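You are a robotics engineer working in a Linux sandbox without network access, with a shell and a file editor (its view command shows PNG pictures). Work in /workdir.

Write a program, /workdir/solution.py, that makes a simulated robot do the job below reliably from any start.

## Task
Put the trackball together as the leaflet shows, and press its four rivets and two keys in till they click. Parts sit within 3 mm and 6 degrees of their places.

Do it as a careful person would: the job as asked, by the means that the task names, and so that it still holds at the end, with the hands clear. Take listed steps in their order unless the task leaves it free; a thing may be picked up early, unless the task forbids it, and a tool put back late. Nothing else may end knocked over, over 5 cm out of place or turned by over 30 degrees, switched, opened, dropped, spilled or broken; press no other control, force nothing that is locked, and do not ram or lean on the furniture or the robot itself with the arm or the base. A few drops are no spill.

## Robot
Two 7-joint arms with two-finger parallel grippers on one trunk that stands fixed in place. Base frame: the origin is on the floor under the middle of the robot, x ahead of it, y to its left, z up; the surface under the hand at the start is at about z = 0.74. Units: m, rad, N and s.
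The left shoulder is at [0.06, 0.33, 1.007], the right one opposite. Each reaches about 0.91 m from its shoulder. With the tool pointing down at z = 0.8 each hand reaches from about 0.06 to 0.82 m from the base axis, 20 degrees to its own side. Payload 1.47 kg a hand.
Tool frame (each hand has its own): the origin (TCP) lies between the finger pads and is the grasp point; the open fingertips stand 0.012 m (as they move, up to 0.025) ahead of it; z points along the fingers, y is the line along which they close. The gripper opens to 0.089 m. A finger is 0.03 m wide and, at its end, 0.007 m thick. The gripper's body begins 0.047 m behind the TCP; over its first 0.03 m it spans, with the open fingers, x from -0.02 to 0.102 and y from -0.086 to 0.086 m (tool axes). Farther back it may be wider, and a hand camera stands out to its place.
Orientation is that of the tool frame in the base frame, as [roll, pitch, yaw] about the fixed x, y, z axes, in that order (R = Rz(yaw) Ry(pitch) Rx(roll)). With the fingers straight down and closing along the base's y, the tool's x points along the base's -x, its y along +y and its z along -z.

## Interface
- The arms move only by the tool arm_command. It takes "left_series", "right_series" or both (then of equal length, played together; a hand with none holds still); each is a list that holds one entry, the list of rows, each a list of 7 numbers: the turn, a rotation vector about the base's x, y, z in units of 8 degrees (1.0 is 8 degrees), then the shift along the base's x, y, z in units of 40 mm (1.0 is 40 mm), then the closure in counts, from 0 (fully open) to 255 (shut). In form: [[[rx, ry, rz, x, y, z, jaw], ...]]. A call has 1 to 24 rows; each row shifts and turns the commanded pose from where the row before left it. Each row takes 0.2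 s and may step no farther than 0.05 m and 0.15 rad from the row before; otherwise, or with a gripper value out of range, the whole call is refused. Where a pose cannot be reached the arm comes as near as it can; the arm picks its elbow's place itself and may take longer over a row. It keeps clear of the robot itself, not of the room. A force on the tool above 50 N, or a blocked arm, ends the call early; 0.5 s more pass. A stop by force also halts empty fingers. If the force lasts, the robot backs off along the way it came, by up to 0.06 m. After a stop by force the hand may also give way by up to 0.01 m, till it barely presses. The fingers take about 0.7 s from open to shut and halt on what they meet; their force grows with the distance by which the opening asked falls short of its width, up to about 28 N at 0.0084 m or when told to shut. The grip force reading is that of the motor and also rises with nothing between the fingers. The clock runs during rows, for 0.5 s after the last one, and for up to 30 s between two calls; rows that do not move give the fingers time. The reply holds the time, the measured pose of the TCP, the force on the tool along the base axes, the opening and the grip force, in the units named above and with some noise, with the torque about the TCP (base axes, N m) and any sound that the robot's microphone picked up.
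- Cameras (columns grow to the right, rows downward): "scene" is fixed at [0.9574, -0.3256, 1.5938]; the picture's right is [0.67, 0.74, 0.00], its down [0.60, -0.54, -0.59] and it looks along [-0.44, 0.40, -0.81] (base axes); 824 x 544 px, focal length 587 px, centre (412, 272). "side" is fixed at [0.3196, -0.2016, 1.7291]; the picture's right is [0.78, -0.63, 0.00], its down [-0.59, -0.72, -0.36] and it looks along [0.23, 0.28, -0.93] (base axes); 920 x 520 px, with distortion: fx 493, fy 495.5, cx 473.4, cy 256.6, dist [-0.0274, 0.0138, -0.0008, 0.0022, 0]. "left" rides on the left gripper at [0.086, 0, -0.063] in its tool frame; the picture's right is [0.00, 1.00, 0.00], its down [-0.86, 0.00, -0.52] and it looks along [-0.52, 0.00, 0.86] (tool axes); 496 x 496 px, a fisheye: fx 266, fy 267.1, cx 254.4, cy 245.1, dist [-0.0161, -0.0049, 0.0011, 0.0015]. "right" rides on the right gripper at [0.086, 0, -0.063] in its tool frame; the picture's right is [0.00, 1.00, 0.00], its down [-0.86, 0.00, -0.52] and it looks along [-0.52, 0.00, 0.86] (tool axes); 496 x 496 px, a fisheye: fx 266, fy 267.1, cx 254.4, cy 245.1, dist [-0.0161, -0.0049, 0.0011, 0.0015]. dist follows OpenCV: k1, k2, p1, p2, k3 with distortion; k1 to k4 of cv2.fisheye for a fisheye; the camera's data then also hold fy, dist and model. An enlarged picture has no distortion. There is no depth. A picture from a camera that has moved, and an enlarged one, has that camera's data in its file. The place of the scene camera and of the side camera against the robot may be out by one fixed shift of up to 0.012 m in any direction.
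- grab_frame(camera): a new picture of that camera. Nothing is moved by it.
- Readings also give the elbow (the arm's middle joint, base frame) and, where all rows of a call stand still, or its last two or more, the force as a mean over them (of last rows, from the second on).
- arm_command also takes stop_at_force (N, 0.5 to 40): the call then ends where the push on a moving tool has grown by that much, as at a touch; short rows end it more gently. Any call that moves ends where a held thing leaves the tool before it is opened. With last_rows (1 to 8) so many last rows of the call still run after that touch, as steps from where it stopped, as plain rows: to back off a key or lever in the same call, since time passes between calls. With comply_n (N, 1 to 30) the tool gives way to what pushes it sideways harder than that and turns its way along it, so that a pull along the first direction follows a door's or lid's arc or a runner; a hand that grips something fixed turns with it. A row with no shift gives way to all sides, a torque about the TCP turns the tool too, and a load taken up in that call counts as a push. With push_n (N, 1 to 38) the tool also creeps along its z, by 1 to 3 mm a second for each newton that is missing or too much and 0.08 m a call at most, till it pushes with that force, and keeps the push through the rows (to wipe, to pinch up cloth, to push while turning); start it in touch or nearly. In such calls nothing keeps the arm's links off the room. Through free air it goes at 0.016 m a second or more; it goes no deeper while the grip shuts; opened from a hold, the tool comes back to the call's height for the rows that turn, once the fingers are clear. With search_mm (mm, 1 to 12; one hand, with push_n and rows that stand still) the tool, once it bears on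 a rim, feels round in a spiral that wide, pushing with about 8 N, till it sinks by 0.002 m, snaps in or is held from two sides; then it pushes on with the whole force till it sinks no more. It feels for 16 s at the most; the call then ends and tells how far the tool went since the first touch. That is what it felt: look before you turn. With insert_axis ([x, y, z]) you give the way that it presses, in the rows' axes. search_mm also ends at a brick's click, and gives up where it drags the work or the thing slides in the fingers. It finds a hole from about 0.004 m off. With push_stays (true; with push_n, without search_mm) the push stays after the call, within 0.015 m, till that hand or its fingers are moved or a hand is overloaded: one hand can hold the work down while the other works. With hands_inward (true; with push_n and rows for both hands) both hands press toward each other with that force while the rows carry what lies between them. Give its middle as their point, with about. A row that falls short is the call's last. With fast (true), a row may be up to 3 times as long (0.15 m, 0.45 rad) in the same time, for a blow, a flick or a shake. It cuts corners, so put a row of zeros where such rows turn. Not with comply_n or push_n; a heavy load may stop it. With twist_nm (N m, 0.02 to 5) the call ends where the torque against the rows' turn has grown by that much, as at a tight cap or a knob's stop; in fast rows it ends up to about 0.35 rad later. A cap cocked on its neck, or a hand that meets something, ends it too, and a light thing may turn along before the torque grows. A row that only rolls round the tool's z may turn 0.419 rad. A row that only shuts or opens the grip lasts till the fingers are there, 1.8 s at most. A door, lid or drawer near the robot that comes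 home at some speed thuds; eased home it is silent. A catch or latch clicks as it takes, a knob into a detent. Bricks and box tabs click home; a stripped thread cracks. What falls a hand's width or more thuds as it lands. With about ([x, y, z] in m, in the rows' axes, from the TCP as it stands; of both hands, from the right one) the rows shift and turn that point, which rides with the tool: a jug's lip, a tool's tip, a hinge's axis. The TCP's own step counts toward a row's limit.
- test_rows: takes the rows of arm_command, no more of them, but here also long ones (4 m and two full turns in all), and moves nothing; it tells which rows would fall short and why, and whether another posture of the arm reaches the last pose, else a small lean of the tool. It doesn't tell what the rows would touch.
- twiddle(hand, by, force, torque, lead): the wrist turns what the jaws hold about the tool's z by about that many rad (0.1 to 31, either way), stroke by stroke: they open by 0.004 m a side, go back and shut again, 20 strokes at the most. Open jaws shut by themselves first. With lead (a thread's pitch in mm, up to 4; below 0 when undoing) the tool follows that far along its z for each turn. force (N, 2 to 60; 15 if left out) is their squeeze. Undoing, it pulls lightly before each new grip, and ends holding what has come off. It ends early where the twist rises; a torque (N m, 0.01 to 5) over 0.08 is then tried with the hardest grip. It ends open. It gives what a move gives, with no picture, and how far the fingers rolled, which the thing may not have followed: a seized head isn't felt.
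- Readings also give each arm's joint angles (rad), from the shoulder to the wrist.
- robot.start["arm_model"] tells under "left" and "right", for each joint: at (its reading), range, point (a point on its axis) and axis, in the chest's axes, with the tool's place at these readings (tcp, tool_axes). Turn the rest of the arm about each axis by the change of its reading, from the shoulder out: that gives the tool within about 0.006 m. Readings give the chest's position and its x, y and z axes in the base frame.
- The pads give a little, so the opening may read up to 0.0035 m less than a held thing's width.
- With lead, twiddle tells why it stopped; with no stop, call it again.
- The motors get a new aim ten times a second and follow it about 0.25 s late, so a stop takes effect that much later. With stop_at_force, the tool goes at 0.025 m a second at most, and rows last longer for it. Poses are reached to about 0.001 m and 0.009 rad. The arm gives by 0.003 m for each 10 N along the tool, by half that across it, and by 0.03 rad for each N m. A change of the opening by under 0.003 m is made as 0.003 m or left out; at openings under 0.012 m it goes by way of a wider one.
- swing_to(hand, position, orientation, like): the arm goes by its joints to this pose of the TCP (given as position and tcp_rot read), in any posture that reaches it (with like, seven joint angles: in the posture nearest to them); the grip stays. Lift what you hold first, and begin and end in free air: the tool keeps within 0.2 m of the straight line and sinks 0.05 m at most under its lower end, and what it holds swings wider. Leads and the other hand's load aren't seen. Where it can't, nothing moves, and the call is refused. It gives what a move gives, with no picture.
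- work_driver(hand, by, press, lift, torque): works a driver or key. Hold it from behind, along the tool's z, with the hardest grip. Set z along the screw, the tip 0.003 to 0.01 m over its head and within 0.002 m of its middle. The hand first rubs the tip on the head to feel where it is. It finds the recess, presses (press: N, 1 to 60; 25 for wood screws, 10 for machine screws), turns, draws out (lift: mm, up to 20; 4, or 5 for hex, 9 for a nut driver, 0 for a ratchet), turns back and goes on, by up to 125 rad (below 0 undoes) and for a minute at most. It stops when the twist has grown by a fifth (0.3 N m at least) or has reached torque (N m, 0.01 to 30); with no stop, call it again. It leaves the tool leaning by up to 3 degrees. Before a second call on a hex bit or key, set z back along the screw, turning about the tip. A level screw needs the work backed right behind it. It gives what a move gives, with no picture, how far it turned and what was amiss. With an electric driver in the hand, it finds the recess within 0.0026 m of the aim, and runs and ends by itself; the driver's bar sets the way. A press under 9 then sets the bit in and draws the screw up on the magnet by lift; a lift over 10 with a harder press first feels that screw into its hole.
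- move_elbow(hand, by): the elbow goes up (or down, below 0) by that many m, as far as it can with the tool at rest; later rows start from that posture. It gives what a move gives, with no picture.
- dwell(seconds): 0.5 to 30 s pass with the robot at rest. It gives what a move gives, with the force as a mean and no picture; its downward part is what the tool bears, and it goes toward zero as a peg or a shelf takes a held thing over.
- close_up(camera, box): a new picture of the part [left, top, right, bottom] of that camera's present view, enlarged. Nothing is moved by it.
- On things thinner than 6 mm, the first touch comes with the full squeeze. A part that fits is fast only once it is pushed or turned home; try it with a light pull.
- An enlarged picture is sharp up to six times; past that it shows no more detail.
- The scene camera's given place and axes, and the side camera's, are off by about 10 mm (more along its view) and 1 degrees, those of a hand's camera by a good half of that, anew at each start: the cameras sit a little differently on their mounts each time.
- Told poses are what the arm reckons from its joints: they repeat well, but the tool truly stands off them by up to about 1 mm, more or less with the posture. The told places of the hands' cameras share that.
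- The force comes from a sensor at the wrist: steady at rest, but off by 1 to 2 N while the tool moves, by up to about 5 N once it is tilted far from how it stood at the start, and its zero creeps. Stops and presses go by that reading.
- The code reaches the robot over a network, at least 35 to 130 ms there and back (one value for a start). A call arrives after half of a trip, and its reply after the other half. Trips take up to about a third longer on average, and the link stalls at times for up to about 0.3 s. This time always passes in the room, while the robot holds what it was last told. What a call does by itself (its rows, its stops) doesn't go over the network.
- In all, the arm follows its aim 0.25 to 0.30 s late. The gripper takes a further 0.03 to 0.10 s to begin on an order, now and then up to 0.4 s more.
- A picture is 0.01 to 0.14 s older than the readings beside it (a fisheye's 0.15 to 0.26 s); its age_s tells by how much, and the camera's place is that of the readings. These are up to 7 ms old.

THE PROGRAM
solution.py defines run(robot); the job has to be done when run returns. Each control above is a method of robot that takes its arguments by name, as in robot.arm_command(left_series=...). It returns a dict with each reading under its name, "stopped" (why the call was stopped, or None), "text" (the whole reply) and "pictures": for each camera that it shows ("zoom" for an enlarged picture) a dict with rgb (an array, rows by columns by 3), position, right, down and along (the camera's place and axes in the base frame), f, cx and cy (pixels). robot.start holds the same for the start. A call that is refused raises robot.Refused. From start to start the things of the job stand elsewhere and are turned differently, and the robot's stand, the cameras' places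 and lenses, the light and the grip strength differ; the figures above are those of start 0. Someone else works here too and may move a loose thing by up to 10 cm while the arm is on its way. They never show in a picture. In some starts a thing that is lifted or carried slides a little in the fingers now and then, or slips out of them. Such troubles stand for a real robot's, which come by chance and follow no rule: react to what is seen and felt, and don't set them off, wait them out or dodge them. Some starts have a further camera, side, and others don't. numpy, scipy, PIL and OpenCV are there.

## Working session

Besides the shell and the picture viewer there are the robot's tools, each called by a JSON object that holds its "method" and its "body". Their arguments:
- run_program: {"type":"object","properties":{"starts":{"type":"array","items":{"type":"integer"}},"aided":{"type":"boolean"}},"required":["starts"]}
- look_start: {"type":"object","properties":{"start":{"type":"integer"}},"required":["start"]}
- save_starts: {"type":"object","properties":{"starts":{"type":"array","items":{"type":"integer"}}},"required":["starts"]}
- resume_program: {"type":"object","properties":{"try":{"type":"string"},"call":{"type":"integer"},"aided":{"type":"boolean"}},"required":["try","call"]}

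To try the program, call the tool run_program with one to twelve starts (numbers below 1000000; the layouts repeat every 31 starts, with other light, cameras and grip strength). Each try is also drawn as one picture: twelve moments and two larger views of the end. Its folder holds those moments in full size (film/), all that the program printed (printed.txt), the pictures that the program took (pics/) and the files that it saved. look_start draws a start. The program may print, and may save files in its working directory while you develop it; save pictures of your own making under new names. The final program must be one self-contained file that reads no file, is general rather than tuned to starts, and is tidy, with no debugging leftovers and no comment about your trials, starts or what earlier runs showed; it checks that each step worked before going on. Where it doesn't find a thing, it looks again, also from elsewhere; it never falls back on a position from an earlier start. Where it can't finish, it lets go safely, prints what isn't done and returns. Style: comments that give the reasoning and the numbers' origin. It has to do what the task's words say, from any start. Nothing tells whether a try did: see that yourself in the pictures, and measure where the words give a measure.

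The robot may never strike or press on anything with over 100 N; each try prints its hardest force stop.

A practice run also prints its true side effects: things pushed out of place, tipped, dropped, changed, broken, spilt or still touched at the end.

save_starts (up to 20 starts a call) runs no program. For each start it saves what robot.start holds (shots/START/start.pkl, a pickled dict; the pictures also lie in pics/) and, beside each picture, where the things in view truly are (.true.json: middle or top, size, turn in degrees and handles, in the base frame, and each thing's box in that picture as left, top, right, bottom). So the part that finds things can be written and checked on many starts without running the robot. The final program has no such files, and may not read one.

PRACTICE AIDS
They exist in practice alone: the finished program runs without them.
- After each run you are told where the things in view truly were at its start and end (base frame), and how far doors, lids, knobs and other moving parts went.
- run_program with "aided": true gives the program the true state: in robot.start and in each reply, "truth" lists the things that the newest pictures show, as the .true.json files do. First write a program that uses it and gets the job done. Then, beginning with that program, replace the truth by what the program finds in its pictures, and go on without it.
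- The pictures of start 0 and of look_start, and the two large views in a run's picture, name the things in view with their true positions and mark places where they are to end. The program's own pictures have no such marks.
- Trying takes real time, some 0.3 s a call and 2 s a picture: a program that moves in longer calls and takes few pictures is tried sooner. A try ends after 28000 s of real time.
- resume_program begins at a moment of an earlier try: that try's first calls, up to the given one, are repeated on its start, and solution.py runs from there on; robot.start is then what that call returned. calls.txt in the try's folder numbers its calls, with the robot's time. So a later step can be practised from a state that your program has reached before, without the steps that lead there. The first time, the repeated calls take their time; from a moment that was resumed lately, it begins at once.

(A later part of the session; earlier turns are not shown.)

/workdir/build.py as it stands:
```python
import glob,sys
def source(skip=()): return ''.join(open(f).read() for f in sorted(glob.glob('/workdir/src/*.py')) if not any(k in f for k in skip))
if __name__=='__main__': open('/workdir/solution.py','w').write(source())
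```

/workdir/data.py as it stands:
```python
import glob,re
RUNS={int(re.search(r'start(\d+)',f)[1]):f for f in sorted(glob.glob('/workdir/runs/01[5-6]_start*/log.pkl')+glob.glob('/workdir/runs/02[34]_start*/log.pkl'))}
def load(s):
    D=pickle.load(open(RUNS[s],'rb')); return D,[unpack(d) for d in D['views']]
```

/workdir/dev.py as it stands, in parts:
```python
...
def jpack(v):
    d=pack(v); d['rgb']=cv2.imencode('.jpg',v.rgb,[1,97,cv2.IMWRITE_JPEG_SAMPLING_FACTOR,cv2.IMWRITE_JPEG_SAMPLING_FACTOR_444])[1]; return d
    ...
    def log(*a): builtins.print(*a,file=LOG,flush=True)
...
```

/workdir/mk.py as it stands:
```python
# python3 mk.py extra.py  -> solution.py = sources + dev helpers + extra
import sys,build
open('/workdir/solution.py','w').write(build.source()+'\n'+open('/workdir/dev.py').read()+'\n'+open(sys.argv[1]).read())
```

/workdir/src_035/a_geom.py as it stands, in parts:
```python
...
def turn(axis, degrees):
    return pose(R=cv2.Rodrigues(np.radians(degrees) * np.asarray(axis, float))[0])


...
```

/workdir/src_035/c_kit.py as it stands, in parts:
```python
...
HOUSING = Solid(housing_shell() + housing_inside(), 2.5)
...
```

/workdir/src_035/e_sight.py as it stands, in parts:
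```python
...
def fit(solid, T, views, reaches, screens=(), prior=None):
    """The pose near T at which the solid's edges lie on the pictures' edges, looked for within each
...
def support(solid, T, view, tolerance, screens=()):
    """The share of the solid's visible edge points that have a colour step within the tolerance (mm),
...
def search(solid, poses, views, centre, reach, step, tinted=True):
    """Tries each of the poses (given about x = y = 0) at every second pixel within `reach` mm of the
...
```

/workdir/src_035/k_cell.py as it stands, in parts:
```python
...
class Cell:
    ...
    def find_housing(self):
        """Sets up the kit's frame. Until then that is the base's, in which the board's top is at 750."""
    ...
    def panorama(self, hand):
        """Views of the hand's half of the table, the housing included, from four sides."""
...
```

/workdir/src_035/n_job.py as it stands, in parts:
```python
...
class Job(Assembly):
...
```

```bash
cd /workdir; grep -n -B8 -A12 "left the tool" runs/035_start66/log.txt | cut -c1-260 | head -70; echo ======; grep -n -B8 -A6 "left the tool" runs/035_start73/log.txt | cut -c1-260
```

```text
1-  stock 8 gone [] new bal[-128,-32,29]0.81/0 cov[25,-190,17]0.85/0 swi[134,204,6]0.80/37 swi[151,264,0]0.79/0 enc[-65,383,1]0.82/8 enc[-16,293,11]0.76/7 sen[-197,154,-3]0.80/74 sen[98,170,16]0.75/0 riv[-76,-331,2]0.82/180 riv[-103,-206,7]0.79/89 riv[-130,-11
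2-== 0 encoder 0 t 58 call 73 cpu 29 MB 234
3-  took encoder [-64.8, 382.8, 0.8] left 41.1 gap 40.8 lean 8 cost 2.2 match 0.88 of 0.82 off [-0.1, 0.2, -0.0] pic 0 
4-    [85] HEARD thud tip [27.2, 185.3, 148.5]
5:Step 1, put in the encoder: the left arm did not get there (stopped (left hand): the held thing left the tool; the commanded pose is now the measured one).
6-  stock 4 gone [] new enc[17,148,11]0.70/8
7-== 0 encoder 1 t 127 call 99 cpu 32 MB 251
8-  took encoder [17.0, 148.3, 10.7] right 41.1 gap 40.8 lean 17 cost 2.5 match 0.76 of 0.7 off [0.4, -0.1, -0.0] pic 1 
9-  held [0.0, 0.3, 1.2, 0.0, 0.0, -0.0] 0.85 pic 2
10-  register [0.2, -0.0, -0.1, -0.1]
11-  feel True 2 drop 0.0 lean 15 | -0.6,0.0,1.9~ -0.2,-0.4,-0.1~
12-  audit 0:0.79/0.6,-0.0,0 base [0.4, -0.3, -0.1] pic 3
13-== 1 encoder 0 t 179 call 130 cpu 37 MB 287
14-  took encoder [-15.8, 292.7, 10.6] left 41.1 gap 40.8 lean 7 cost 2.3 match 0.8 of 0.76 off [-0.3, 0.2, -0.0] pic 4 
15-  held [0.6, 0.7, 0.7, 0.8, -0.0, 0.3] 0.84 pic 5
16-  register [-0.6, 0.4, -0.1, 0.1]
17-  feel True 2 drop 2.4 lean 15 | -0.7,0.5,2.2~ -0.8,-0.0,1.3~
--
69-== 9 rivet 0 t 641 call 407 cpu 89 MB 485
70-  took rivet [-76.2, -330.9, 2.2] right 5.9 gap 5.9 lean 30 cost 5.3 match 0.9 of 0.82 off [-1.4, -0.2, -0.1] pic 29 
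71-    [421] 4.0 FORCE tip [4.0, -196.2, 16.4] gap 5.9
72-    [422] 4.0 FORCE tip [4.4, -196.0, 16.4] gap 5.9
73-  laid down [3.7, -195.7, 6.9] lean 60 
74-== 9 rivet 1 t 703 call 424 cpu 167 MB 485
75-  took rivet [3.7, -195.8, 6.9] right 14.0 gap 14.0 lean 0 cost 3.2 match 0.84 of 0.82 off [0.3, -0.9, 0.0] pic 30 
76-    [436] HEARD thud tip [-140.4, -44.3, 150.4]
77:  laid down [-143.8, -45.7, 5.5] lean 17 the right arm did not get there (stopped (right hand): the held thing left the tool; the commanded pose is now the measured one)
78:Step 10, put in the rivet: the right arm did not get there (stopped (right hand): the held thing left the tool; the commanded pose is now the measured one).
79-    [437] HEARD thud, thud tip [-139.9, -45.7, 149.5]
80-  stock 4 gone [] new 
81-  stock 8 gone [] new 
82-== 9 rivet 2 t 835 call 516 cpu 278 MB 485
83-  took rivet [-102.8, -205.7, 7.1] left 14.0 gap 13.5 lean 29 cost 8.9 match 0.84 of 0.79 off [-0.4, 0.4, -0.0] pic 31 
84-  laid down [-143.6, -44.6, 5.5] lean 13 
85-== 9 rivet 3 t 899 call 533 cpu 333 MB 485
86-  took rivet [-143.6, -44.6, 5.5] right 14.0 gap 13.5 lean 63 cost 5.8 match 0.88 of 0.79 off [-0.7, -0.8, -0.0] pic 32 
87-    REFUSED the right hand's swing_to was refused: it found no way there; nothing moved
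88-    REFUSED the right hand's swing_to was refused: it found no way there; nothing moved
89-  held [1.0, -1.4, 0.2, 0.1, -0.4, -0.0] 0.87 pic 33
90-  register [-0.3, 0.1, -0.1, -0.1]
======
60-  held [-0.1, 0.4, -0.2, -0.1, -1.0, 0.0] 0.91 pic 28
61-  register [-0.5, 0.2, 0.3, -0.1]
62-  feel True 2 drop 5.0 lean 29 | 0.5,0.1,12.8~ 0.8,0.1,3.6~
63-  audit 8:0.89/0.7,0.1,0 9:0.83/0.4,1.5,1 base [0.1, -0.8, -0.3] pic 29
64-== 10 rivet 0 t 617 call 387 cpu 90 MB 481
65-  took rivet [-87.8, -115.7, 6.9] right 14.0 gap 13.7 lean 59 cost 6.7 match 0.8 of 0.81 off [0.1, 0.4, 0.0] pic 30 
66-    REFUSED the right hand's swing_to was refused: it found no way there; nothing moved
67-    [399] HEARD thud tip [-108.4, 134.2, 110.3]
68:Step 11, put in the rivet: the right arm did not get there (stopped (right hand): the held thing left the tool; the commanded pose is now the measured one).
69-  stock 4 gone [] new riv[23,94,6]0.77/72
70-== 10 rivet 1 t 666 call 415 cpu 98 MB 481
71-  took rivet [-126.8, -87.3, 6.9] right 14.0 gap 13.7 lean 60 cost 8.0 match 0.86 of 0.79 off [0.5, 0.5, 0.0] pic 31 
72-  held [1.3, -0.9, 0.7, 0.1, 0.7, -0.0] 0.86 pic 32
73-  register [-0.3, -0.0, 0.1, -0.1]
74-  feel True 2 drop 5.0 lean 31 | 0.3,-0.7,13.2~ 0.3,-0.2,5.0~
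--
83-  took rivet [-144.3, -28.7, 5.5] right 14.0 gap 13.7 lean 63 cost 6.1 match 0.87 of 0.75 off [-0.9, -0.7, -0.0] pic 36 
84-  held [0.8, 0.8, 0.3, -0.3, -0.9, 0.1] 0.86 pic 37
85-  register [0.0, -0.2, -0.1, -0.0]
86-  feel True 2 drop 3.0 lean 9 | -0.0,0.1,12.5~ 0.2,-0.4,2.7~
87-  audit 8:0.89/0.7,-0.0,0 9:0.85/0.5,1.2,1 10:0.80/0.1,1.4,2 11:0.85/0.4,1.3,1 base [0.1, -0.8, -0.1] pic 38
88-== 12 rivet 0 t 910 call 512 cpu 208 MB 481
89-  took rivet [23.5, 94.3, 5.9] left 14.0 gap 14.1 lean 8 cost 4.9 match 0.9 of 0.77 off [0.3, 0.0, -0.0] pic 39 
90-    [524] HEARD thud tip [-131.8, 58.8, 149.9]
91:  laid down [-143.6, 59.6, 5.5] lean 7 the left arm did not get there (stopped (left hand): the held thing left the tool; the commanded pose is now the measured one)
92:Step 13, put in the rivet: the left arm did not get there (stopped (left hand): the held thing left the tool; the commanded pose is now the measured one).
93-    [525] HEARD thud tip [-131.3, 59.0, 149.6]
94-  stock 4 gone [] new 
95-  stock 8 gone [] new riv[-274,-216,0]0.57/110
96-== 12 rivet 1 t 1039 call 605 cpu 249 MB 481
97-  took rivet [-274.4, -215.6, -0.1] right 14.0 gap 22.9 lean 0 cost 3.1 match 0.39 of 0.57 off [0.3, 1.2, -0.0] pic 40 the rivet is not where it was
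98-Step 13, put in the rivet: the rivet is not where it was.
```

```bash
cd /workdir && grep -c "left the tool" runs/0{26,29,34,35}_start*/log.txt 2>/dev/null | grep -v ":0"; cat runs/035_start68/log.txt | cut -c1-200; cat runs/035_start91/log.txt | cut -c1-250 | sed -n 1,32p
```

```text
runs/029_start46/log.txt:2
runs/029_start47/log.txt:1
runs/029_start49/log.txt:5
runs/029_start53/log.txt:2
runs/029_start54/log.txt:1
runs/034_start55/log.txt:1
runs/034_start56/log.txt:1
runs/034_start62/log.txt:2
runs/035_start66/log.txt:3
runs/035_start67/log.txt:1
runs/035_start71/log.txt:3
runs/035_start73/log.txt:3
runs/035_start89/log.txt:2
Looking over the table: the right camera could not be calibrated.
Looking over the table: the right camera could not be calibrated.
Looking over the table: the right camera could not be calibrated.
Not done: put in the encoder (step 1); put in the encoder (step 2); put in the idler (step 3); put in the sensor (step 4); put in the sensor (step 5); put in the switch (step 6); put in the switch (st
  stock 8 gone [] new bal[-129,33,28]0.76/0 cov[21,-239,17]0.88/0 swi[-87,229,10]0.75/0 swi[-107,138,10]0.72/0 enc[129,178,5]0.75/22 enc[55,310,10]0.71/7 sen[-119,338,7]0.75/0 sen[35,261,16]0.72/1 riv[-134,-342,-4]0.81/72 riv[-61,-347,-4]0.81/72 riv[
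== 0 encoder 0 t 55 call 73 cpu 37 MB 267
  took encoder [54.9, 309.6, 10.4] left 41.1 gap 40.9 lean 16 cost 2.8 match 0.79 of 0.71 off [-0.4, 0.5, 0.0] pic 0 
  held [-0.6, -1.1, -0.2, 0.2, 0.0, 0.0] 0.86 pic 1
  register [0.1, 0.6, 0.0, -0.0]
  feel True 2 drop 0.0 lean 30 | -0.1,-0.3,1.5~ -0.0,-0.5,0.2~
  audit 0:0.79/0.3,-0.1,0 base [0.3, 0.2, 0.1] pic 2
== 1 encoder 0 t 136 call 104 cpu 42 MB 267
  took encoder [128.8, 178.4, 4.7] left 26.0 gap 25.5 lean 26 cost 8.4 match 0.81 of 0.75 off [-0.7, 0.4, -0.0] pic 3 
  held [0.5, 0.1, 0.5, -0.1, -0.4, 0.1] 0.91 pic 4
  register [-0.7, 0.2, -0.0, -0.1]
  feel True 1 drop 2.4 lean 46 | 0.5,-0.2,1.1~
  audit 0:0.79/0.3,-0.1,0 1:0.77/0.7,0.1,0 base [0.5, 0.3, 0.1] pic 5
== 2 idler 0 t 181 call 133 cpu 46 MB 267
  took idler [130.8, 36.1, 3.3] left 16.0 gap 0.0 lean 40 cost 9.7 match 0.77 of 0.68 off [-0.4, 0.8, -0.0] pic 6 the idler is not rightly in the fingers
Step 3, put in the idler: the idler is not rightly in the fingers.
  stock 4 gone [] new idl[168,42,-1]0.57/1
== 2 idler 1 t 225 call 157 cpu 53 MB 267
Step 3, put in the idler: the idler cannot be gripped where it seems to lie.
  stock 4 gone [] new idl[168,42,-1]0.62/0
== 2 idler 2 t 250 call 169 cpu 60 MB 328
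Step 3, put in the idler: the idler cannot be gripped where it seems to lie.
  stock 4 gone [] new idl[168,42,-1]0.62/0
== 2 idler 3 t 273 call 181 cpu 68 MB 328
Step 3, put in the idler: the idler cannot be gripped where it seems to lie.
  stock 4 gone [] new idl[168,42,-2]0.59/0
== 2 idler 4 t 299 call 193 cpu 75 MB 328
Step 3, put in the idler: the idler cannot be gripped where it seems to lie.
  stock 4 gone [] new idl[168,42,-2]0.62/0
== 2 idler 5 t 323 call 205 cpu 82 MB 363
Step 3, put in the idler: the idler cannot be gripped where it seems to lie.
  stock 4 gone [] new idl[168,42,-1]0.60/2
```

```bash
cd /workdir && cat > t56.py <<'E'
import glob,re
for f in sorted(glob.glob('runs/0[23][459]_start*/log.txt')):
    L=open(f).read().split('\n'); calls=open(f.replace('log.txt','calls.txt')).read().split('\n')
    for i,l in enumerate(L):
        if l.startswith('Step') and ('left the tool' in l or 'not rightly' in l):
            j=max(k for k in range(i) if L[k].startswith('  took'))
            print(f[5:16],' '.join(L[j].split()[1:9]),'|',' ; '.join(x.strip()[:70] for x in L[j+1:i] if 'HEARD' in x or 'left the' in x),'|','SLIP' if 'left the' in l else 'NOTRIGHT','|',' '.join(x.strip()[:90] for x in L[i+1:i+4] if 'stock' in x))
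E
python3 t56.py; sed -n 430,440p runs/035_start66/calls.txt | cut -c1-260
```

```text
029_start46 sensor [-114.5, 194.0, 11.1] left 5.6 gap 5.6 | [224] HEARD thud tip [-118.5, 159.1, 123.6] ; laid down [-144.6, 118.6, 16.0] lean 30 the left arm did not get there | SLIP | stock 4 gone [] new sen[-86,243,7]0.62/74
029_start46 rivet [-144.2, -31.3, 6.9] right 14.0 gap 13.6 |  | NOTRIGHT | stock 4 gone [] new stock 8 gone [] new
029_start46 rivet [-68.6, -0.6, 63.8] left 14.0 gap 14.1 |  | NOTRIGHT | stock 4 gone [] new stock 8 gone [] new riv[43,-133,7]0.64/89
029_start47 encoder [-119.3, 282.2, 10.6] left 41.1 gap 40.8 | [84] HEARD thud tip [37.5, 53.1, 154.5] | SLIP | stock 4 gone [] new enc[39,48,18]0.73/8
029_start47 encoder [38.9, 48.3, 18.5] left 41.1 gap 11.5 |  | NOTRIGHT | stock 4 gone [] new enc[27,63,26]0.77/161
029_start49 encoder [154.4, 290.3, 0.7] left 41.1 gap 32.5 |  | NOTRIGHT | stock 4 gone [] new enc[153,281,10]0.56/90
029_start49 idler [14.0, 146.3, 8.2] left 34.2 gap 0.0 |  | NOTRIGHT | stock 4 gone [] new idl[15,148,8]0.66/1
029_start49 switch [-45.0, 210.0, 10.6] left 12 gap 12.1 | [417] HEARD thud tip [-42.6, 144.8, 151.4] | SLIP | stock 4 gone [] new swi[-7,175,10]0.70/90
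029_start49 key [-127.1, -212.0, 9.8] left 28 gap 27.9 | [822] HEARD thud tip [-96.5, -135.5, 152.7] | SLIP | stock 4 gone [] new key[-156,-131,10]0.66/0
029_start53 encoder [112.9, 30.4, 10.4] left 41.1 gap 11.6 |  | NOTRIGHT | stock 4 gone [] new enc[112,24,10]0.60/7
029_start53 rivet [-138.8, -243.5, 7.4] right 14.0 gap 0.0 |  | NOTRIGHT | stock 4 gone ['rivet'] new riv[-131,-270,12]0.76/179 riv[-122,-301,7]0.65/90
029_start54 cover [30.0, -205.2, 16.8] right 29.8 gap 0.0 |  | NOTRIGHT | stock 4 gone ['rivet', 'rivet', 'rivet'] new cov[29,-205,16]0.86/0 riv[48,-100,7]0.65/90 r
034_start55 encoder [131.8, 204.7, 5.8] left 41.1 gap 0.0 |  | NOTRIGHT | stock 4 gone [] new enc[133,203,6]0.67/8
034_start56 rivet [3.7, -210.8, 6.9] right 14.0 gap 0.0 |  | NOTRIGHT | stock 4 gone [] new riv[6,-209,7]0.69/89
034_start57 rivet [-144.3, -31.3, 5.5] left 14.0 gap 0.0 |  | NOTRIGHT | stock 4 gone [] new riv[-136,-31,5]0.60/72
034_start59 key [-139.1, -165.0, 9.8] left 28 gap 0.0 |  | NOTRIGHT | stock 4 gone [] new key[-142,-72,11]0.68/1
034_start60 idler [130.7, 36.2, 3.6] left 16.0 gap 0.0 |  | NOTRIGHT | stock 4 gone [] new idl[136,30,-2]0.58/1
034_start61 switch [145.3, 48.4, -3.6] left 16 gap 0.0 |  | NOTRIGHT | stock 4 gone [] new swi[152,4,-4]0.83/90
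034_start62 rivet [-144.3, -61.3, 5.5] left 14.0 gap 0.0 |  | NOTRIGHT | stock 4 gone [] new riv[-132,-71,8]0.74/90
034_start62 rivet [-144.3, -46.3, 5.5] left 14.0 gap 0.0 |  | NOTRIGHT | stock 4 gone [] new riv[-142,-51,6]0.68/72
034_start62 rivet [-142.1, -50.9, 5.6] left 14.0 gap 0.0 |  | NOTRIGHT | stock 4 gone [] new riv[-142,-50,6]0.75/72
034_start62 rivet [-142.3, -49.6, 6.1] left 14.0 gap 13.2 | [717] HEARD thud tip [63.5, 61.5, 88.8] | NOTRIGHT | stock 4 gone [] new riv[144,33,2]0.70/180
034_start62 rivet [-145.4, 16.5, 6.9] right 14.0 gap 0.0 |  | NOTRIGHT | stock 4 gone [] new riv[-127,-41,6]0.70/72
034_start62 rivet [-144.3, -31.3, 5.5] left 14.0 gap 13.6 | [808] HEARD thud tip [-111.3, -25.5, 140.9] | SLIP | stock 4 gone [] new riv[-138,-115,6]0.76/72
035_start66 encoder [-64.8, 382.8, 0.8] left 41.1 gap 40.8 | [85] HEARD thud tip [27.2, 185.3, 148.5] | SLIP | stock 4 gone [] new enc[17,148,11]0.70/8
035_start66 rivet [3.7, -195.8, 6.9] right 14.0 gap 14.0 | [436] HEARD thud tip [-140.4, -44.3, 150.4] ; laid down [-143.8, -45.7, 5.5] lean 17 the right arm did not get there | SLIP | stock 4 gone [] new stock 8 gone [] new
035_start67 idler [-149.1, 261.9, 7.8] left 34.2 gap 0.0 |  | NOTRIGHT | stock 4 gone [] new idl[-74,217,8]0.66/0
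035_start67 switch [115.0, 162.1, 10.2] left 12 gap 12.0 | [293] HEARD thud tip [86.9, 143.9, 138.5] | SLIP | stock 4 gone [] new swi[119,43,6]0.80/90
035_start71 switch [105.0, 258.0, 10.4] left 20 gap 20.0 | [283] HEARD thud tip [47.9, 105.5, 158.3] | SLIP | stock 4 gone [] new swi[55,161,6]0.75/90
035_start71 switch [55.4, 161.2, 6.1] left 16 gap 15.9 | [312] 6.0 the held thing left the tool; the commanded pose is now the  | NOTRIGHT | stock 4 gone [] new swi[-117,89,6]0.77/90
035_start71 cover [36.5, -180.1, 16.9] right 55.1 gap 54.4 | [472] HEARD thud tip [24.8, -125.7, 151.2] | SLIP | stock 4 gone [] new cov[11,-167,17]0.85/0
035_start71 rivet [-119.4, -238.9, 7.2] left 14.0 gap 13.7 |  | NOTRIGHT | stock 4 gone [] new riv[-61,63,55]0.81/1
035_start72 rivet [6.4, -195.4, 5.5] right 14.0 gap 14.3 |  | NOTRIGHT | stock 4 gone [] new riv[170,172,3]0.80/179
035_start72 rivet [169.8, 172.2, 3.1] left 5.9 gap 0.0 |  | NOTRIGHT | stock 4 gone [] new riv[171,173,2]0.68/180
035_start73 rivet [-87.8, -115.7, 6.9] right 14.0 gap 13.7 | [399] HEARD thud tip [-108.4, 134.2, 110.3] | SLIP | stock 4 gone [] new riv[23,94,6]0.77/72
035_start73 rivet [23.5, 94.3, 5.9] left 14.0 gap 14.1 | [524] HEARD thud tip [-131.8, 58.8, 149.9] ; laid down [-143.6, 59.6, 5.5] lean 7 the left arm did not get there (s | SLIP | stock 4 gone [] new stock 8 gone [] new riv[-274,-216,0]0.57/110
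035_start89 switch [-155.0, 126.0, 10.3] left 12 gap 0.0 |  | NOTRIGHT | stock 4 gone [] new swi[-153,125,11]0.70/0
035_start89 rivet [-144.6, -76.4, 5.5] left 14.0 gap 0.0 |  | NOTRIGHT | stock 4 gone [] new riv[-139,-80,6]0.73/71
035_start89 rivet [-144.8, -90.1, 7.6] left 14.0 gap 0.0 |  | NOTRIGHT | stock 4 gone [] new riv[-140,-90,6]0.75/72
035_start91 idler [130.8, 36.1, 3.3] left 16.0 gap 0.0 |  | NOTRIGHT | stock 4 gone [] new idl[168,42,-1]0.57/1
035_start93 switch [-212.3, -36.1, -0.2] right 12 gap 0.0 |  | NOTRIGHT | stock 4 gone [] new swi[-194,-98,0]0.60/1 stock 8 gone [] new key[-18,-329,6]0.55/20
430 750.4 s arm_command
431 753.4 s swing_to
432 754.4 s arm_command
433 755.6 s arm_command
434 757.2 s swing_to
435 758.6 s dwell
436 758.7 s close_up
437 764.7 s swing_to
438 766.0 s dwell
439 766.1 s close_up
440 768.5 s swing_to
```

```bash
cd /workdir && ls runs/035_start68/pics | head -80 | tr '\n' ' '; cat mont.py; sed -n 1,75p runs/035_start68/calls.txt | awk '{printf "%s:%s ",$1,$4}'
```

```text
000_left.json 000_left.png 000_right.json 000_right.png 000_scene.json 000_scene.png 000_side.json 000_side.png 006_zoom.json 006_zoom.png 007_zoom.json 007_zoom.png 008_zoom.json 008_zoom.png 009_zoom.json 009_zoom.png 013_zoom.json 013_zoom.png 014_zoom.json 014_zoom.png 015_zoom.json 015_zoom.png 016_zoom.json 016_zoom.png 017_zoom.json 017_zoom.png 018_zoom.json 018_zoom.png 022_zoom.json 022_zoom.png 023_zoom.json 023_zoom.png 024_zoom.json 024_zoom.png 025_zoom.json 025_zoom.png 026_zoom.json 026_zoom.png 027_zoom.json 027_zoom.png 031_zoom.json 031_zoom.png 032_zoom.json 032_zoom.png 033_zoom.json 033_zoom.png 034_zoom.json 034_zoom.png 035_zoom.json 035_zoom.png 036_zoom.json 036_zoom.png 039_zoom.json 039_zoom.png 040_zoom.json 040_zoom.png 041_zoom.json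 041_zoom.png 042_zoom.json 042_zoom.png 043_zoom.json 043_zoom.png 044_zoom.json 044_zoom.png 049_zoom.json 049_zoom.png 050_zoom.json 050_zoom.png 051_zoom.json 051_zoom.png 052_zoom.json 052_zoom.png 053_zoom.json 053_zoom.png 054_zoom.json 054_zoom.png 058_zoom.json 058_zoom.png 059_zoom.json 059_zoom.png import sys,glob
from PIL import Image, ImageDraw
def mont(fs,out,cols=3,scale=1.0):
    ims=[Image.open(f).convert('RGB') for f in fs]
    ims=[i.resize((int(i.width*scale),int(i.height*scale)),Image.LANCZOS) for i in ims]
    w=max(i.width for i in ims);h=max(i.height for i in ims)
    W=Image.new('RGB',(w*cols,h*((len(ims)+cols-1)//cols)))
    for k,i in enumerate(ims):
        ImageDraw.Draw(i).text((3,3),fs[k].split('/')[-1],fill=(255,0,255))
        W.paste(i,((k%cols)*w,(k//cols)*h))
    W.save(out)
if __name__=='__main__':
    mont(sys.argv[4:],sys.argv[1],int(sys.argv[2]),float(sys.argv[3]))
1:swing_to 2:swing_to 3:swing_to 4:dwell 5:close_up 6:close_up 7:close_up 8:close_up 9:swing_to 10:dwell 11:close_up 12:close_up 13:close_up 14:close_up 15:close_up 16:close_up 17:swing_to 18:dwell 19:close_up 20:close_up 21:close_up 22:close_up 23:close_up 24:close_up 25:swing_to 26:dwell 27:close_up 28:close_up 29:close_up 30:close_up 31:close_up 32:close_up 33:swing_to 34:dwell 35:close_up 36:close_up 37:close_up 38:close_up 39:close_up 40:close_up 41:swing_to 42:swing_to 43:dwell 44:close_up 45:close_up 46:close_up 47:close_up 48:close_up 49:close_up 50:swing_to 51:dwell 52:close_up 53:close_up 54:close_up 55:close_up 56:close_up 57:close_up 58:swing_to 59:dwell 60:close_up 61:close_up 62:close_up 63:close_up 64:close_up 65:close_up 66:swing_to 67:dwell 68:close_up 69:close_up 70:close_up 71:close_up 72:close_up 73:close_up 74:swing_to 75:swing_to 
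```

```bash
cd /workdir && cat src/e_sight.py
```

```text
# ----------------------------------------------------------------------------------------------
# Seeing: a known shape is first searched for over many poses, then fitted to the pictures' edges.
# ----------------------------------------------------------------------------------------------

class View:
    """An enlarged picture, the pose T of its camera, and the solids that stand in the way."""

    def __init__(self, picture, T, gain, screens=()):
        self.rgb, self.T, self.gain, self.screens = picture["rgb"], T, gain, list(screens)
        self.f, self.middle = picture["f"], np.array([picture["cx"], picture["cy"]]) - 0.5

    @property
    def eye(self):
        return self.T[:3, 3]

    def project(self, points):
        local = (points - self.eye) @ self.T[:3, :3]
        return local[..., :2] / np.maximum(local[..., 2:], 1.0) * self.f + self.middle

    def shows(self, points, screens=()):
        u = self.project(points)
        seen = (u > 2).all(1) & (u < np.array(self.rgb.shape[1::-1]) - 3).all(1)
        for solid, T in self.screens + list(screens):
            if seen.any():
                seen[seen] = ~solid.blocks(apply(inv(T), self.eye), apply(inv(T), points[seen]))
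        return seen

    def sample(self, u, blur):
        """Balanced colours at the pixels u (rows, columns, 2), smoothed over `blur` pixels."""
        image = cv2.GaussianBlur(self.rgb, (0, 0), max(blur, 0.6)).astype(np.float32)
        return cv2.remap(image, u.astype(np.float32), None, cv2.INTER_LINEAR, None, cv2.BORDER_REPLICATE) * self.gain

    def edges_near(self, points, across, reach):
        """The colour steps on a line through each point: their offsets (mm) and strengths (0 to 1)."""
        u = self.project(points)
        sideways = self.project(points + across) - u
        along = self.project(points + 0.4 * unit(np.cross(across, points - self.eye))) - u
        scale = np.median(norm(sideways, axis=1))
        step = max(0.7 / scale, reach / 14)
        offsets = np.arange(-16, 17) * step
        lines = u[:, None] + offsets[:, None] * sideways[:, None]
        colours = self.sample(np.vstack([lines + k * along[:, None] for k in (-1, 0, 1)]), 0.7 * step * scale)
        colours = colours.reshape(3, len(u), -1, 3).mean(0)
        slope = norm(colours[:, 2:] - colours[:, :-2], axis=2)
        before, here, after = slope[:, :-2], slope[:, 1:-1], slope[:, 2:]
        between = np.clip(0.5 * (after - before) / np.maximum(2 * here - after - before, 1e-6), -0.5, 0.5)
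        contrast = here / (colours[:, 2:-2].mean(2) + 15)
        # A step of an eighth of the brightness counts half; grain and the board's texture stay well below it.
        return offsets[2:-2] + between * step, ((here > before) & (here >= after)) / (1 + (0.12 / (contrast + 1e-6)) ** 2)

    def visible_outline(self, solid, T, screens):
        points, across = solid.outline(apply(inv(T), self.eye))
        points, across = apply(T, points), across @ T[:3, :3].T
        seen = self.shows(points, screens)
        return points[seen], across[seen]

    def plan_view(self, centre, half, step, hidden=()):
        """The picture laid onto the level plane through `centre` (rows along x, columns along y, 2 x half
        of each), and where it counts: inside the picture, clear of the fingers and the `hidden` solids."""
        plane = centre + step * np.stack(np.meshgrid(*(np.arange(-n, n) for n in half), [0], indexing="ij"), -1)[:, :, 0]
        u = self.project(plane).astype(np.float32)
        clear = np.ones(self.rgb.shape[:2], np.uint8)
        for solid, T in self.screens + list(hidden):
            for hull in solid.hulls:
                corners = np.clip(self.project(apply(T, hull)), -3e4, 3e4).astype(np.int32)
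                cv2.fillConvexPoly(clear, cv2.convexHull(corners), 0)
        clear = cv2.erode(cv2.remap(clear, u, None, cv2.INTER_NEAREST), np.ones((3, 3)))
        return self.sample(u, 0.5 * step * self.f / norm(centre - self.eye)), clear > 0


def firmness(shift_mm, turn_degrees):
    """A prior's weight for these expected errors along and about the axes. In a fit, each of some
    hundred edge points weighs 1 per mm squared, and together they are good to about 0.05 mm."""
    return np.diag(0.4 / np.r_[np.broadcast_to(shift_mm, 3), np.radians(np.broadcast_to(turn_degrees, 3))]) ** 2


def fit(solid, T, views, reaches, screens=(), prior=None):
    """The pose near T at which the solid's edges lie on the pictures' edges, looked for within each
    of the `reaches` (mm) in turn. Every nearby colour step pulls, and the pull narrows, so that a
    shadow beside the true edge loses out. A prior is a pose and a 6 x 6 weight for gap_between()."""
    hold = 0.05 * np.diag([1, 1, 1] + [solid.radius ** 2] * 3)
    for reach in reaches:
        found = []
        for view in views:
            points, across = view.visible_outline(solid, T, screens)
            if len(points):
                found.append((np.c_[across, np.cross(points - T[:3, 3], across)], *view.edges_near(points, across, reach)))
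        if not found:
            break
        J, offsets, strengths = (np.vstack(column) for column in zip(*found))
        wish, weight = (gap_between(T, prior[0]), prior[1]) if prior else (np.zeros(6), 0 * hold)
        step = np.zeros(6)
        for width in reach * np.array([0.5, 0.5, 0.4, 0.4, 0.3, 0.3, 0.25, 0.25]):
            pull = strengths * np.exp(-0.5 * ((offsets - (J @ step)[:, None]) / width) ** 2)
            total = pull.sum(1) + 1e-9
            trust = total / (total + 0.3)
            step = np.linalg.solve(J.T @ (J * trust[:, None]) + hold + weight,
                                   J.T @ (trust * (pull * offsets).sum(1) / total) + weight @ wish)
        T = nudge(T, step)
    return T


def support(solid, T, view, tolerance, screens=()):
    """The share of the solid's visible edge points that have a colour step within the tolerance (mm),
    and the number of these points."""
    points, across = view.visible_outline(solid, T, screens)
    if not len(points):
        return 0.0, 0
    offsets, strengths = view.edges_near(points, across, 3 * tolerance)
    return (strengths * np.exp(-0.5 * (offsets / tolerance) ** 2)).max(1).mean(), len(points)


SIGHTS, BINS = spread(160), 8


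@functools.cache
def template(solid, sight):
    """A fixed number of edge points and of face points, as seen from one of the SIGHTS."""
    eye, count = 400 * SIGHTS[sight], int(40 + 1.5 * solid.radius)
    points, across = solid.outline(eye)
    faces, colours, facing = solid.surface(eye)
    some = np.linspace(0, len(points) - 1, count).astype(int)
    others = np.searchsorted(np.cumsum(facing) / facing.sum(), (np.arange(count) + 0.5) / count)
    return points[some], across[some], faces[others], colours[others]


def gradients(plan):
    """How clear an edge there is at each pixel (0 to 1), and twice the direction across it."""
    gx, gy = cv2.Sobel(plan, -1, 0, 1) / 4, cv2.Sobel(plan, -1, 1, 0) / 4
    xx, yy, xy = (gx * gx).sum(2), (gy * gy).sum(2), (gx * gy).sum(2)
    contrast = np.hypot(xx - yy, 2 * xy) / (plan.mean(2) + 15) ** 2
    return contrast / (contrast + 0.15 ** 2), np.arctan2(2 * xy, xx - yy)


def edge_maps(plan):
    """For each of BINS directions, how clear an edge runs across that direction at or beside a pixel."""
    strength, heading = gradients(plan)
    return [cv2.dilate(strength * np.maximum(np.cos(heading - 2 * np.pi * k / BINS), 0), np.ones((3, 3)))
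            for k in range(BINS)]


def colour_maps(rgb):
    """How well balanced pixels go with each of the COLOURS (0 to 1). The bounds lie between the values
    measured on the parts and those on the board (0, 0.12, 0.22), the mat and the table."""
    def ramp(value, low, high):
        return np.clip((value - low) / (high - low), 0, 1)

    r, g, b = np.moveaxis(np.log(rgb + 8), -1, 0)
    light, red, yellow = np.log((rgb.mean(-1) + 8) / (BOARD_RGB.mean() + 8)), r - g, g - b
    plain = ramp(np.abs(red), 0.2, 0.07) * ramp(np.abs(yellow), 0.24, 0.1)
    maps = {None: 0.5 + 0 * light,
            "black": ramp(light, -0.45, -1.0) * ramp(np.abs(red), 0.45, 0.25) * ramp(np.abs(yellow), 0.6, 0.35),
            "white": plain * ramp(light, -0.8, -0.2), "steel": plain, "grey": plain * ramp(light, 0.1, -0.2),
            "orange": ramp(red, 0.18, 0.35) * ramp(yellow, 0.2, 0.4), "red": ramp(red, 0.15, 0.35),
            "green": ramp(red, -0.05, -0.25) * ramp(yellow, 0.0, 0.2), "blue": ramp(yellow, -0.1, -0.3),
            "yellow": ramp(yellow, 0.5, 1.0) * ramp(red, 0.4, 0.25)}
    maps["gloss"] = np.maximum(maps["black"], maps["grey"])
    return [maps[colour] for colour in COLOURS]


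def tint(solid, T, view, screens=()):
    """The share of the solid's visible surface that has its colours. A small patch of another colour,
    such as a switch's button, counts more than its size: it tells which way round the part lies."""
    points, colours, facing = solid.surface(apply(inv(T), view.eye))
    seen = view.shows(apply(T, points), screens)
    if not seen.any():
        return 0.0
    maps = np.array(colour_maps(view.sample(view.project(apply(T, points[seen]))[None], 1.0)[0]))
    colours, facing = colours[seen], facing[seen]
    return np.average(maps[colours, np.arange(len(colours))], weights=facing / np.bincount(colours, facing)[colours] ** 0.7)


def search(solid, poses, views, centre, reach, step, tinted=True):
    """Tries each of the poses (given about x = y = 0) at every second pixel within `reach` mm of the
    centre. Returns the poses at their best places and their scores, the best first. On a level
    plane a sideways shift of the solid is the same shift of its picture, which makes this quick."""
    count = int(reach / (2 * step))
    border, side = int(2.2 * solid.radius / step), 2 * count + 1
    poses = shift(centre[0], centre[1]) @ poses
    turned, total = poses[:, :3, :3].transpose(0, 2, 1), 0
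    for view in views:
        plan, clear = view.plan_view(centre + step * (X + Y), [2 * count + border + 1] * 2, step)
        maps = (255 * np.where(clear, edge_maps(plan) + (colour_maps(plan) if tinted else []), 0.2)).astype(np.uint8)
        phases = np.array([[maps[:, a::2, b::2] for b in (0, 1)] for a in (0, 1)])
        windows = np.lib.stride_tricks.sliding_window_view(phases, (side, side), axis=(3, 4))
        sights = (np.einsum("nij,nj->ni", turned, view.eye - poses[:, :3, 3]) @ SIGHTS.T).argmax(1)
        used, which = np.unique(sights, return_inverse=True)
        points, across, faces, colours = (np.array(a)[which] for a in zip(*(template(solid, k) for k in used)))
        across = across @ turned
        bins = np.round(np.arctan2(across[..., 1], across[..., 0]) / np.pi * BINS).astype(int) % BINS
        score = np.float32(1 / len(views))
        for local, layers in [(points, bins), (faces, BINS + colours)][:1 + tinted]:
            ray = apply(poses, local) - view.eye
            on_plane = view.eye[:2] + ray[..., :2] * (centre[2] - view.eye[2]) / ray[..., 2:]
            cells = np.clip(np.round((on_plane - centre[:2]) / step).astype(int) + border, 0, 2 * border)
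            summed = np.zeros((len(poses), side, side), np.uint16)
            for layer, i, j in zip(layers.T, *cells.T):
                summed += windows[i % 2, j % 2, layer, i // 2, j // 2]
            score = score * summed / np.float32(255 * layers.shape[1])
        total = total + score.reshape(len(poses), -1)
    poses[:, :2, 3] += 2 * step * (np.c_[np.divmod(total.argmax(1), side)] - count)
    order = np.argsort(-total.max(1))
    return poses[order], total.max(1)[order]
```

```bash
cd /workdir && ls runs/035_start68/pics/*zoom.png | wc -l; python3 mont.py v/m.png 6 0.5 $(ls runs/035_start68/pics/*zoom.png | sed -n '23,52p')
```

```text
148
```

View /workdir/v/m.png

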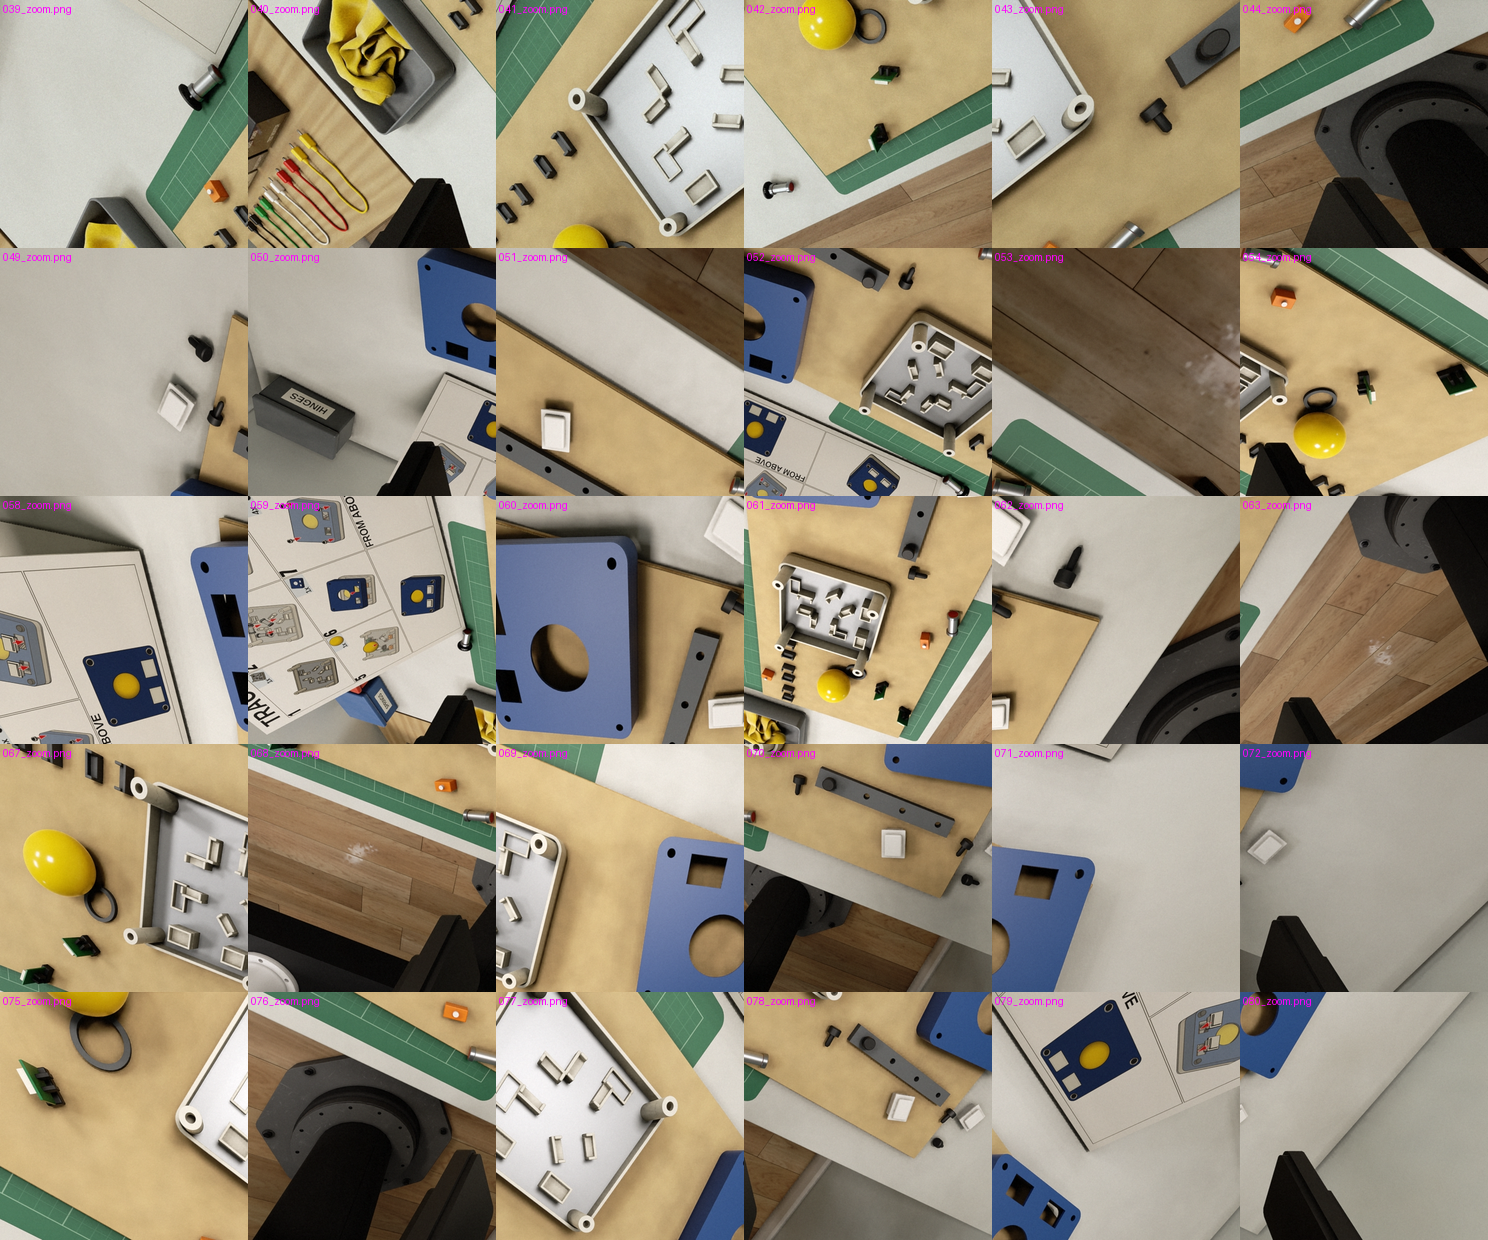

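```bash
cd /workdir && cat lib.py | head -60; cat > r7.py <<'E'
def run(robot):
    c=Job(robot); c.find_housing(); out=[]
    for h in c.hands:
        own=c.panorama(h); row=[]
        for view in own:
            turns = np.array([turn(Z, a) for a in (-2, 0, 2)])
            T0 = search(HOUSING, turns, [view], 18 * Z, 30, 1.0, tinted=False)[0][0]
            T = fit(HOUSING, T0, [view], (5, 4, 3, 2, 1.5, 1, 0.7, 0.7))
            row.append('%d,%d:%.2f'%(*T0[:2,3],support(HOUSING, T, view, 0.5)[0]))
        print(h.side[0],*row)
        out.append((h.base,[jpack(v) for v in own]))
    pickle.dump(out,open('raw.pkl','wb'))
E
python3 mk.py r7.py
```

```text
import build,pickle,sys,time
exec(build.source()+open('/workdir/dev.py').read())
class FakeRobot:
    class Refused(Exception): pass
    def __init__(s,n): s.start=pickle.load(open(f'/workdir/shots/{n}/start.pkl','rb'))
def job_at(S,n=1):
    c=Job(FakeRobot(n)); load_state(c,S); c.hands[0].readings.update({k:v for k,v in S['readings'].items() if v is not None}); return c
exec(open('/workdir/data.py').read())
def job_of(s,views=False):
    D=pickle.load(open(RUNS[s],'rb'))
    class Rb: start=D['start']; Refused=FakeRobot.Refused
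    c=Job(Rb())
    for h,(b,m) in zip(c.hands,D['cal']): h.base,h.mount=b,m
    c.things=[Thing(x,np.eye(4)) for x in (HOUSING,BOARD,FIXTURES)]+[Thing(x,T) for x,T in zip((TRAY,LEAFLET),pickle.load(open(f'/workdir/v/furn{s}.pkl','rb')))]
    c.things+=[Thing(KINDS[k].solid,KINDS[k].squared(T),KINDS[k],.7) for k,T in pickle.load(open(f'/workdir/v/found{s}.pkl','rb'))]
    if views:
        c.views=[unpack(d) for d in D['views']]
        for v in c.views: balance(v)
    return c
```

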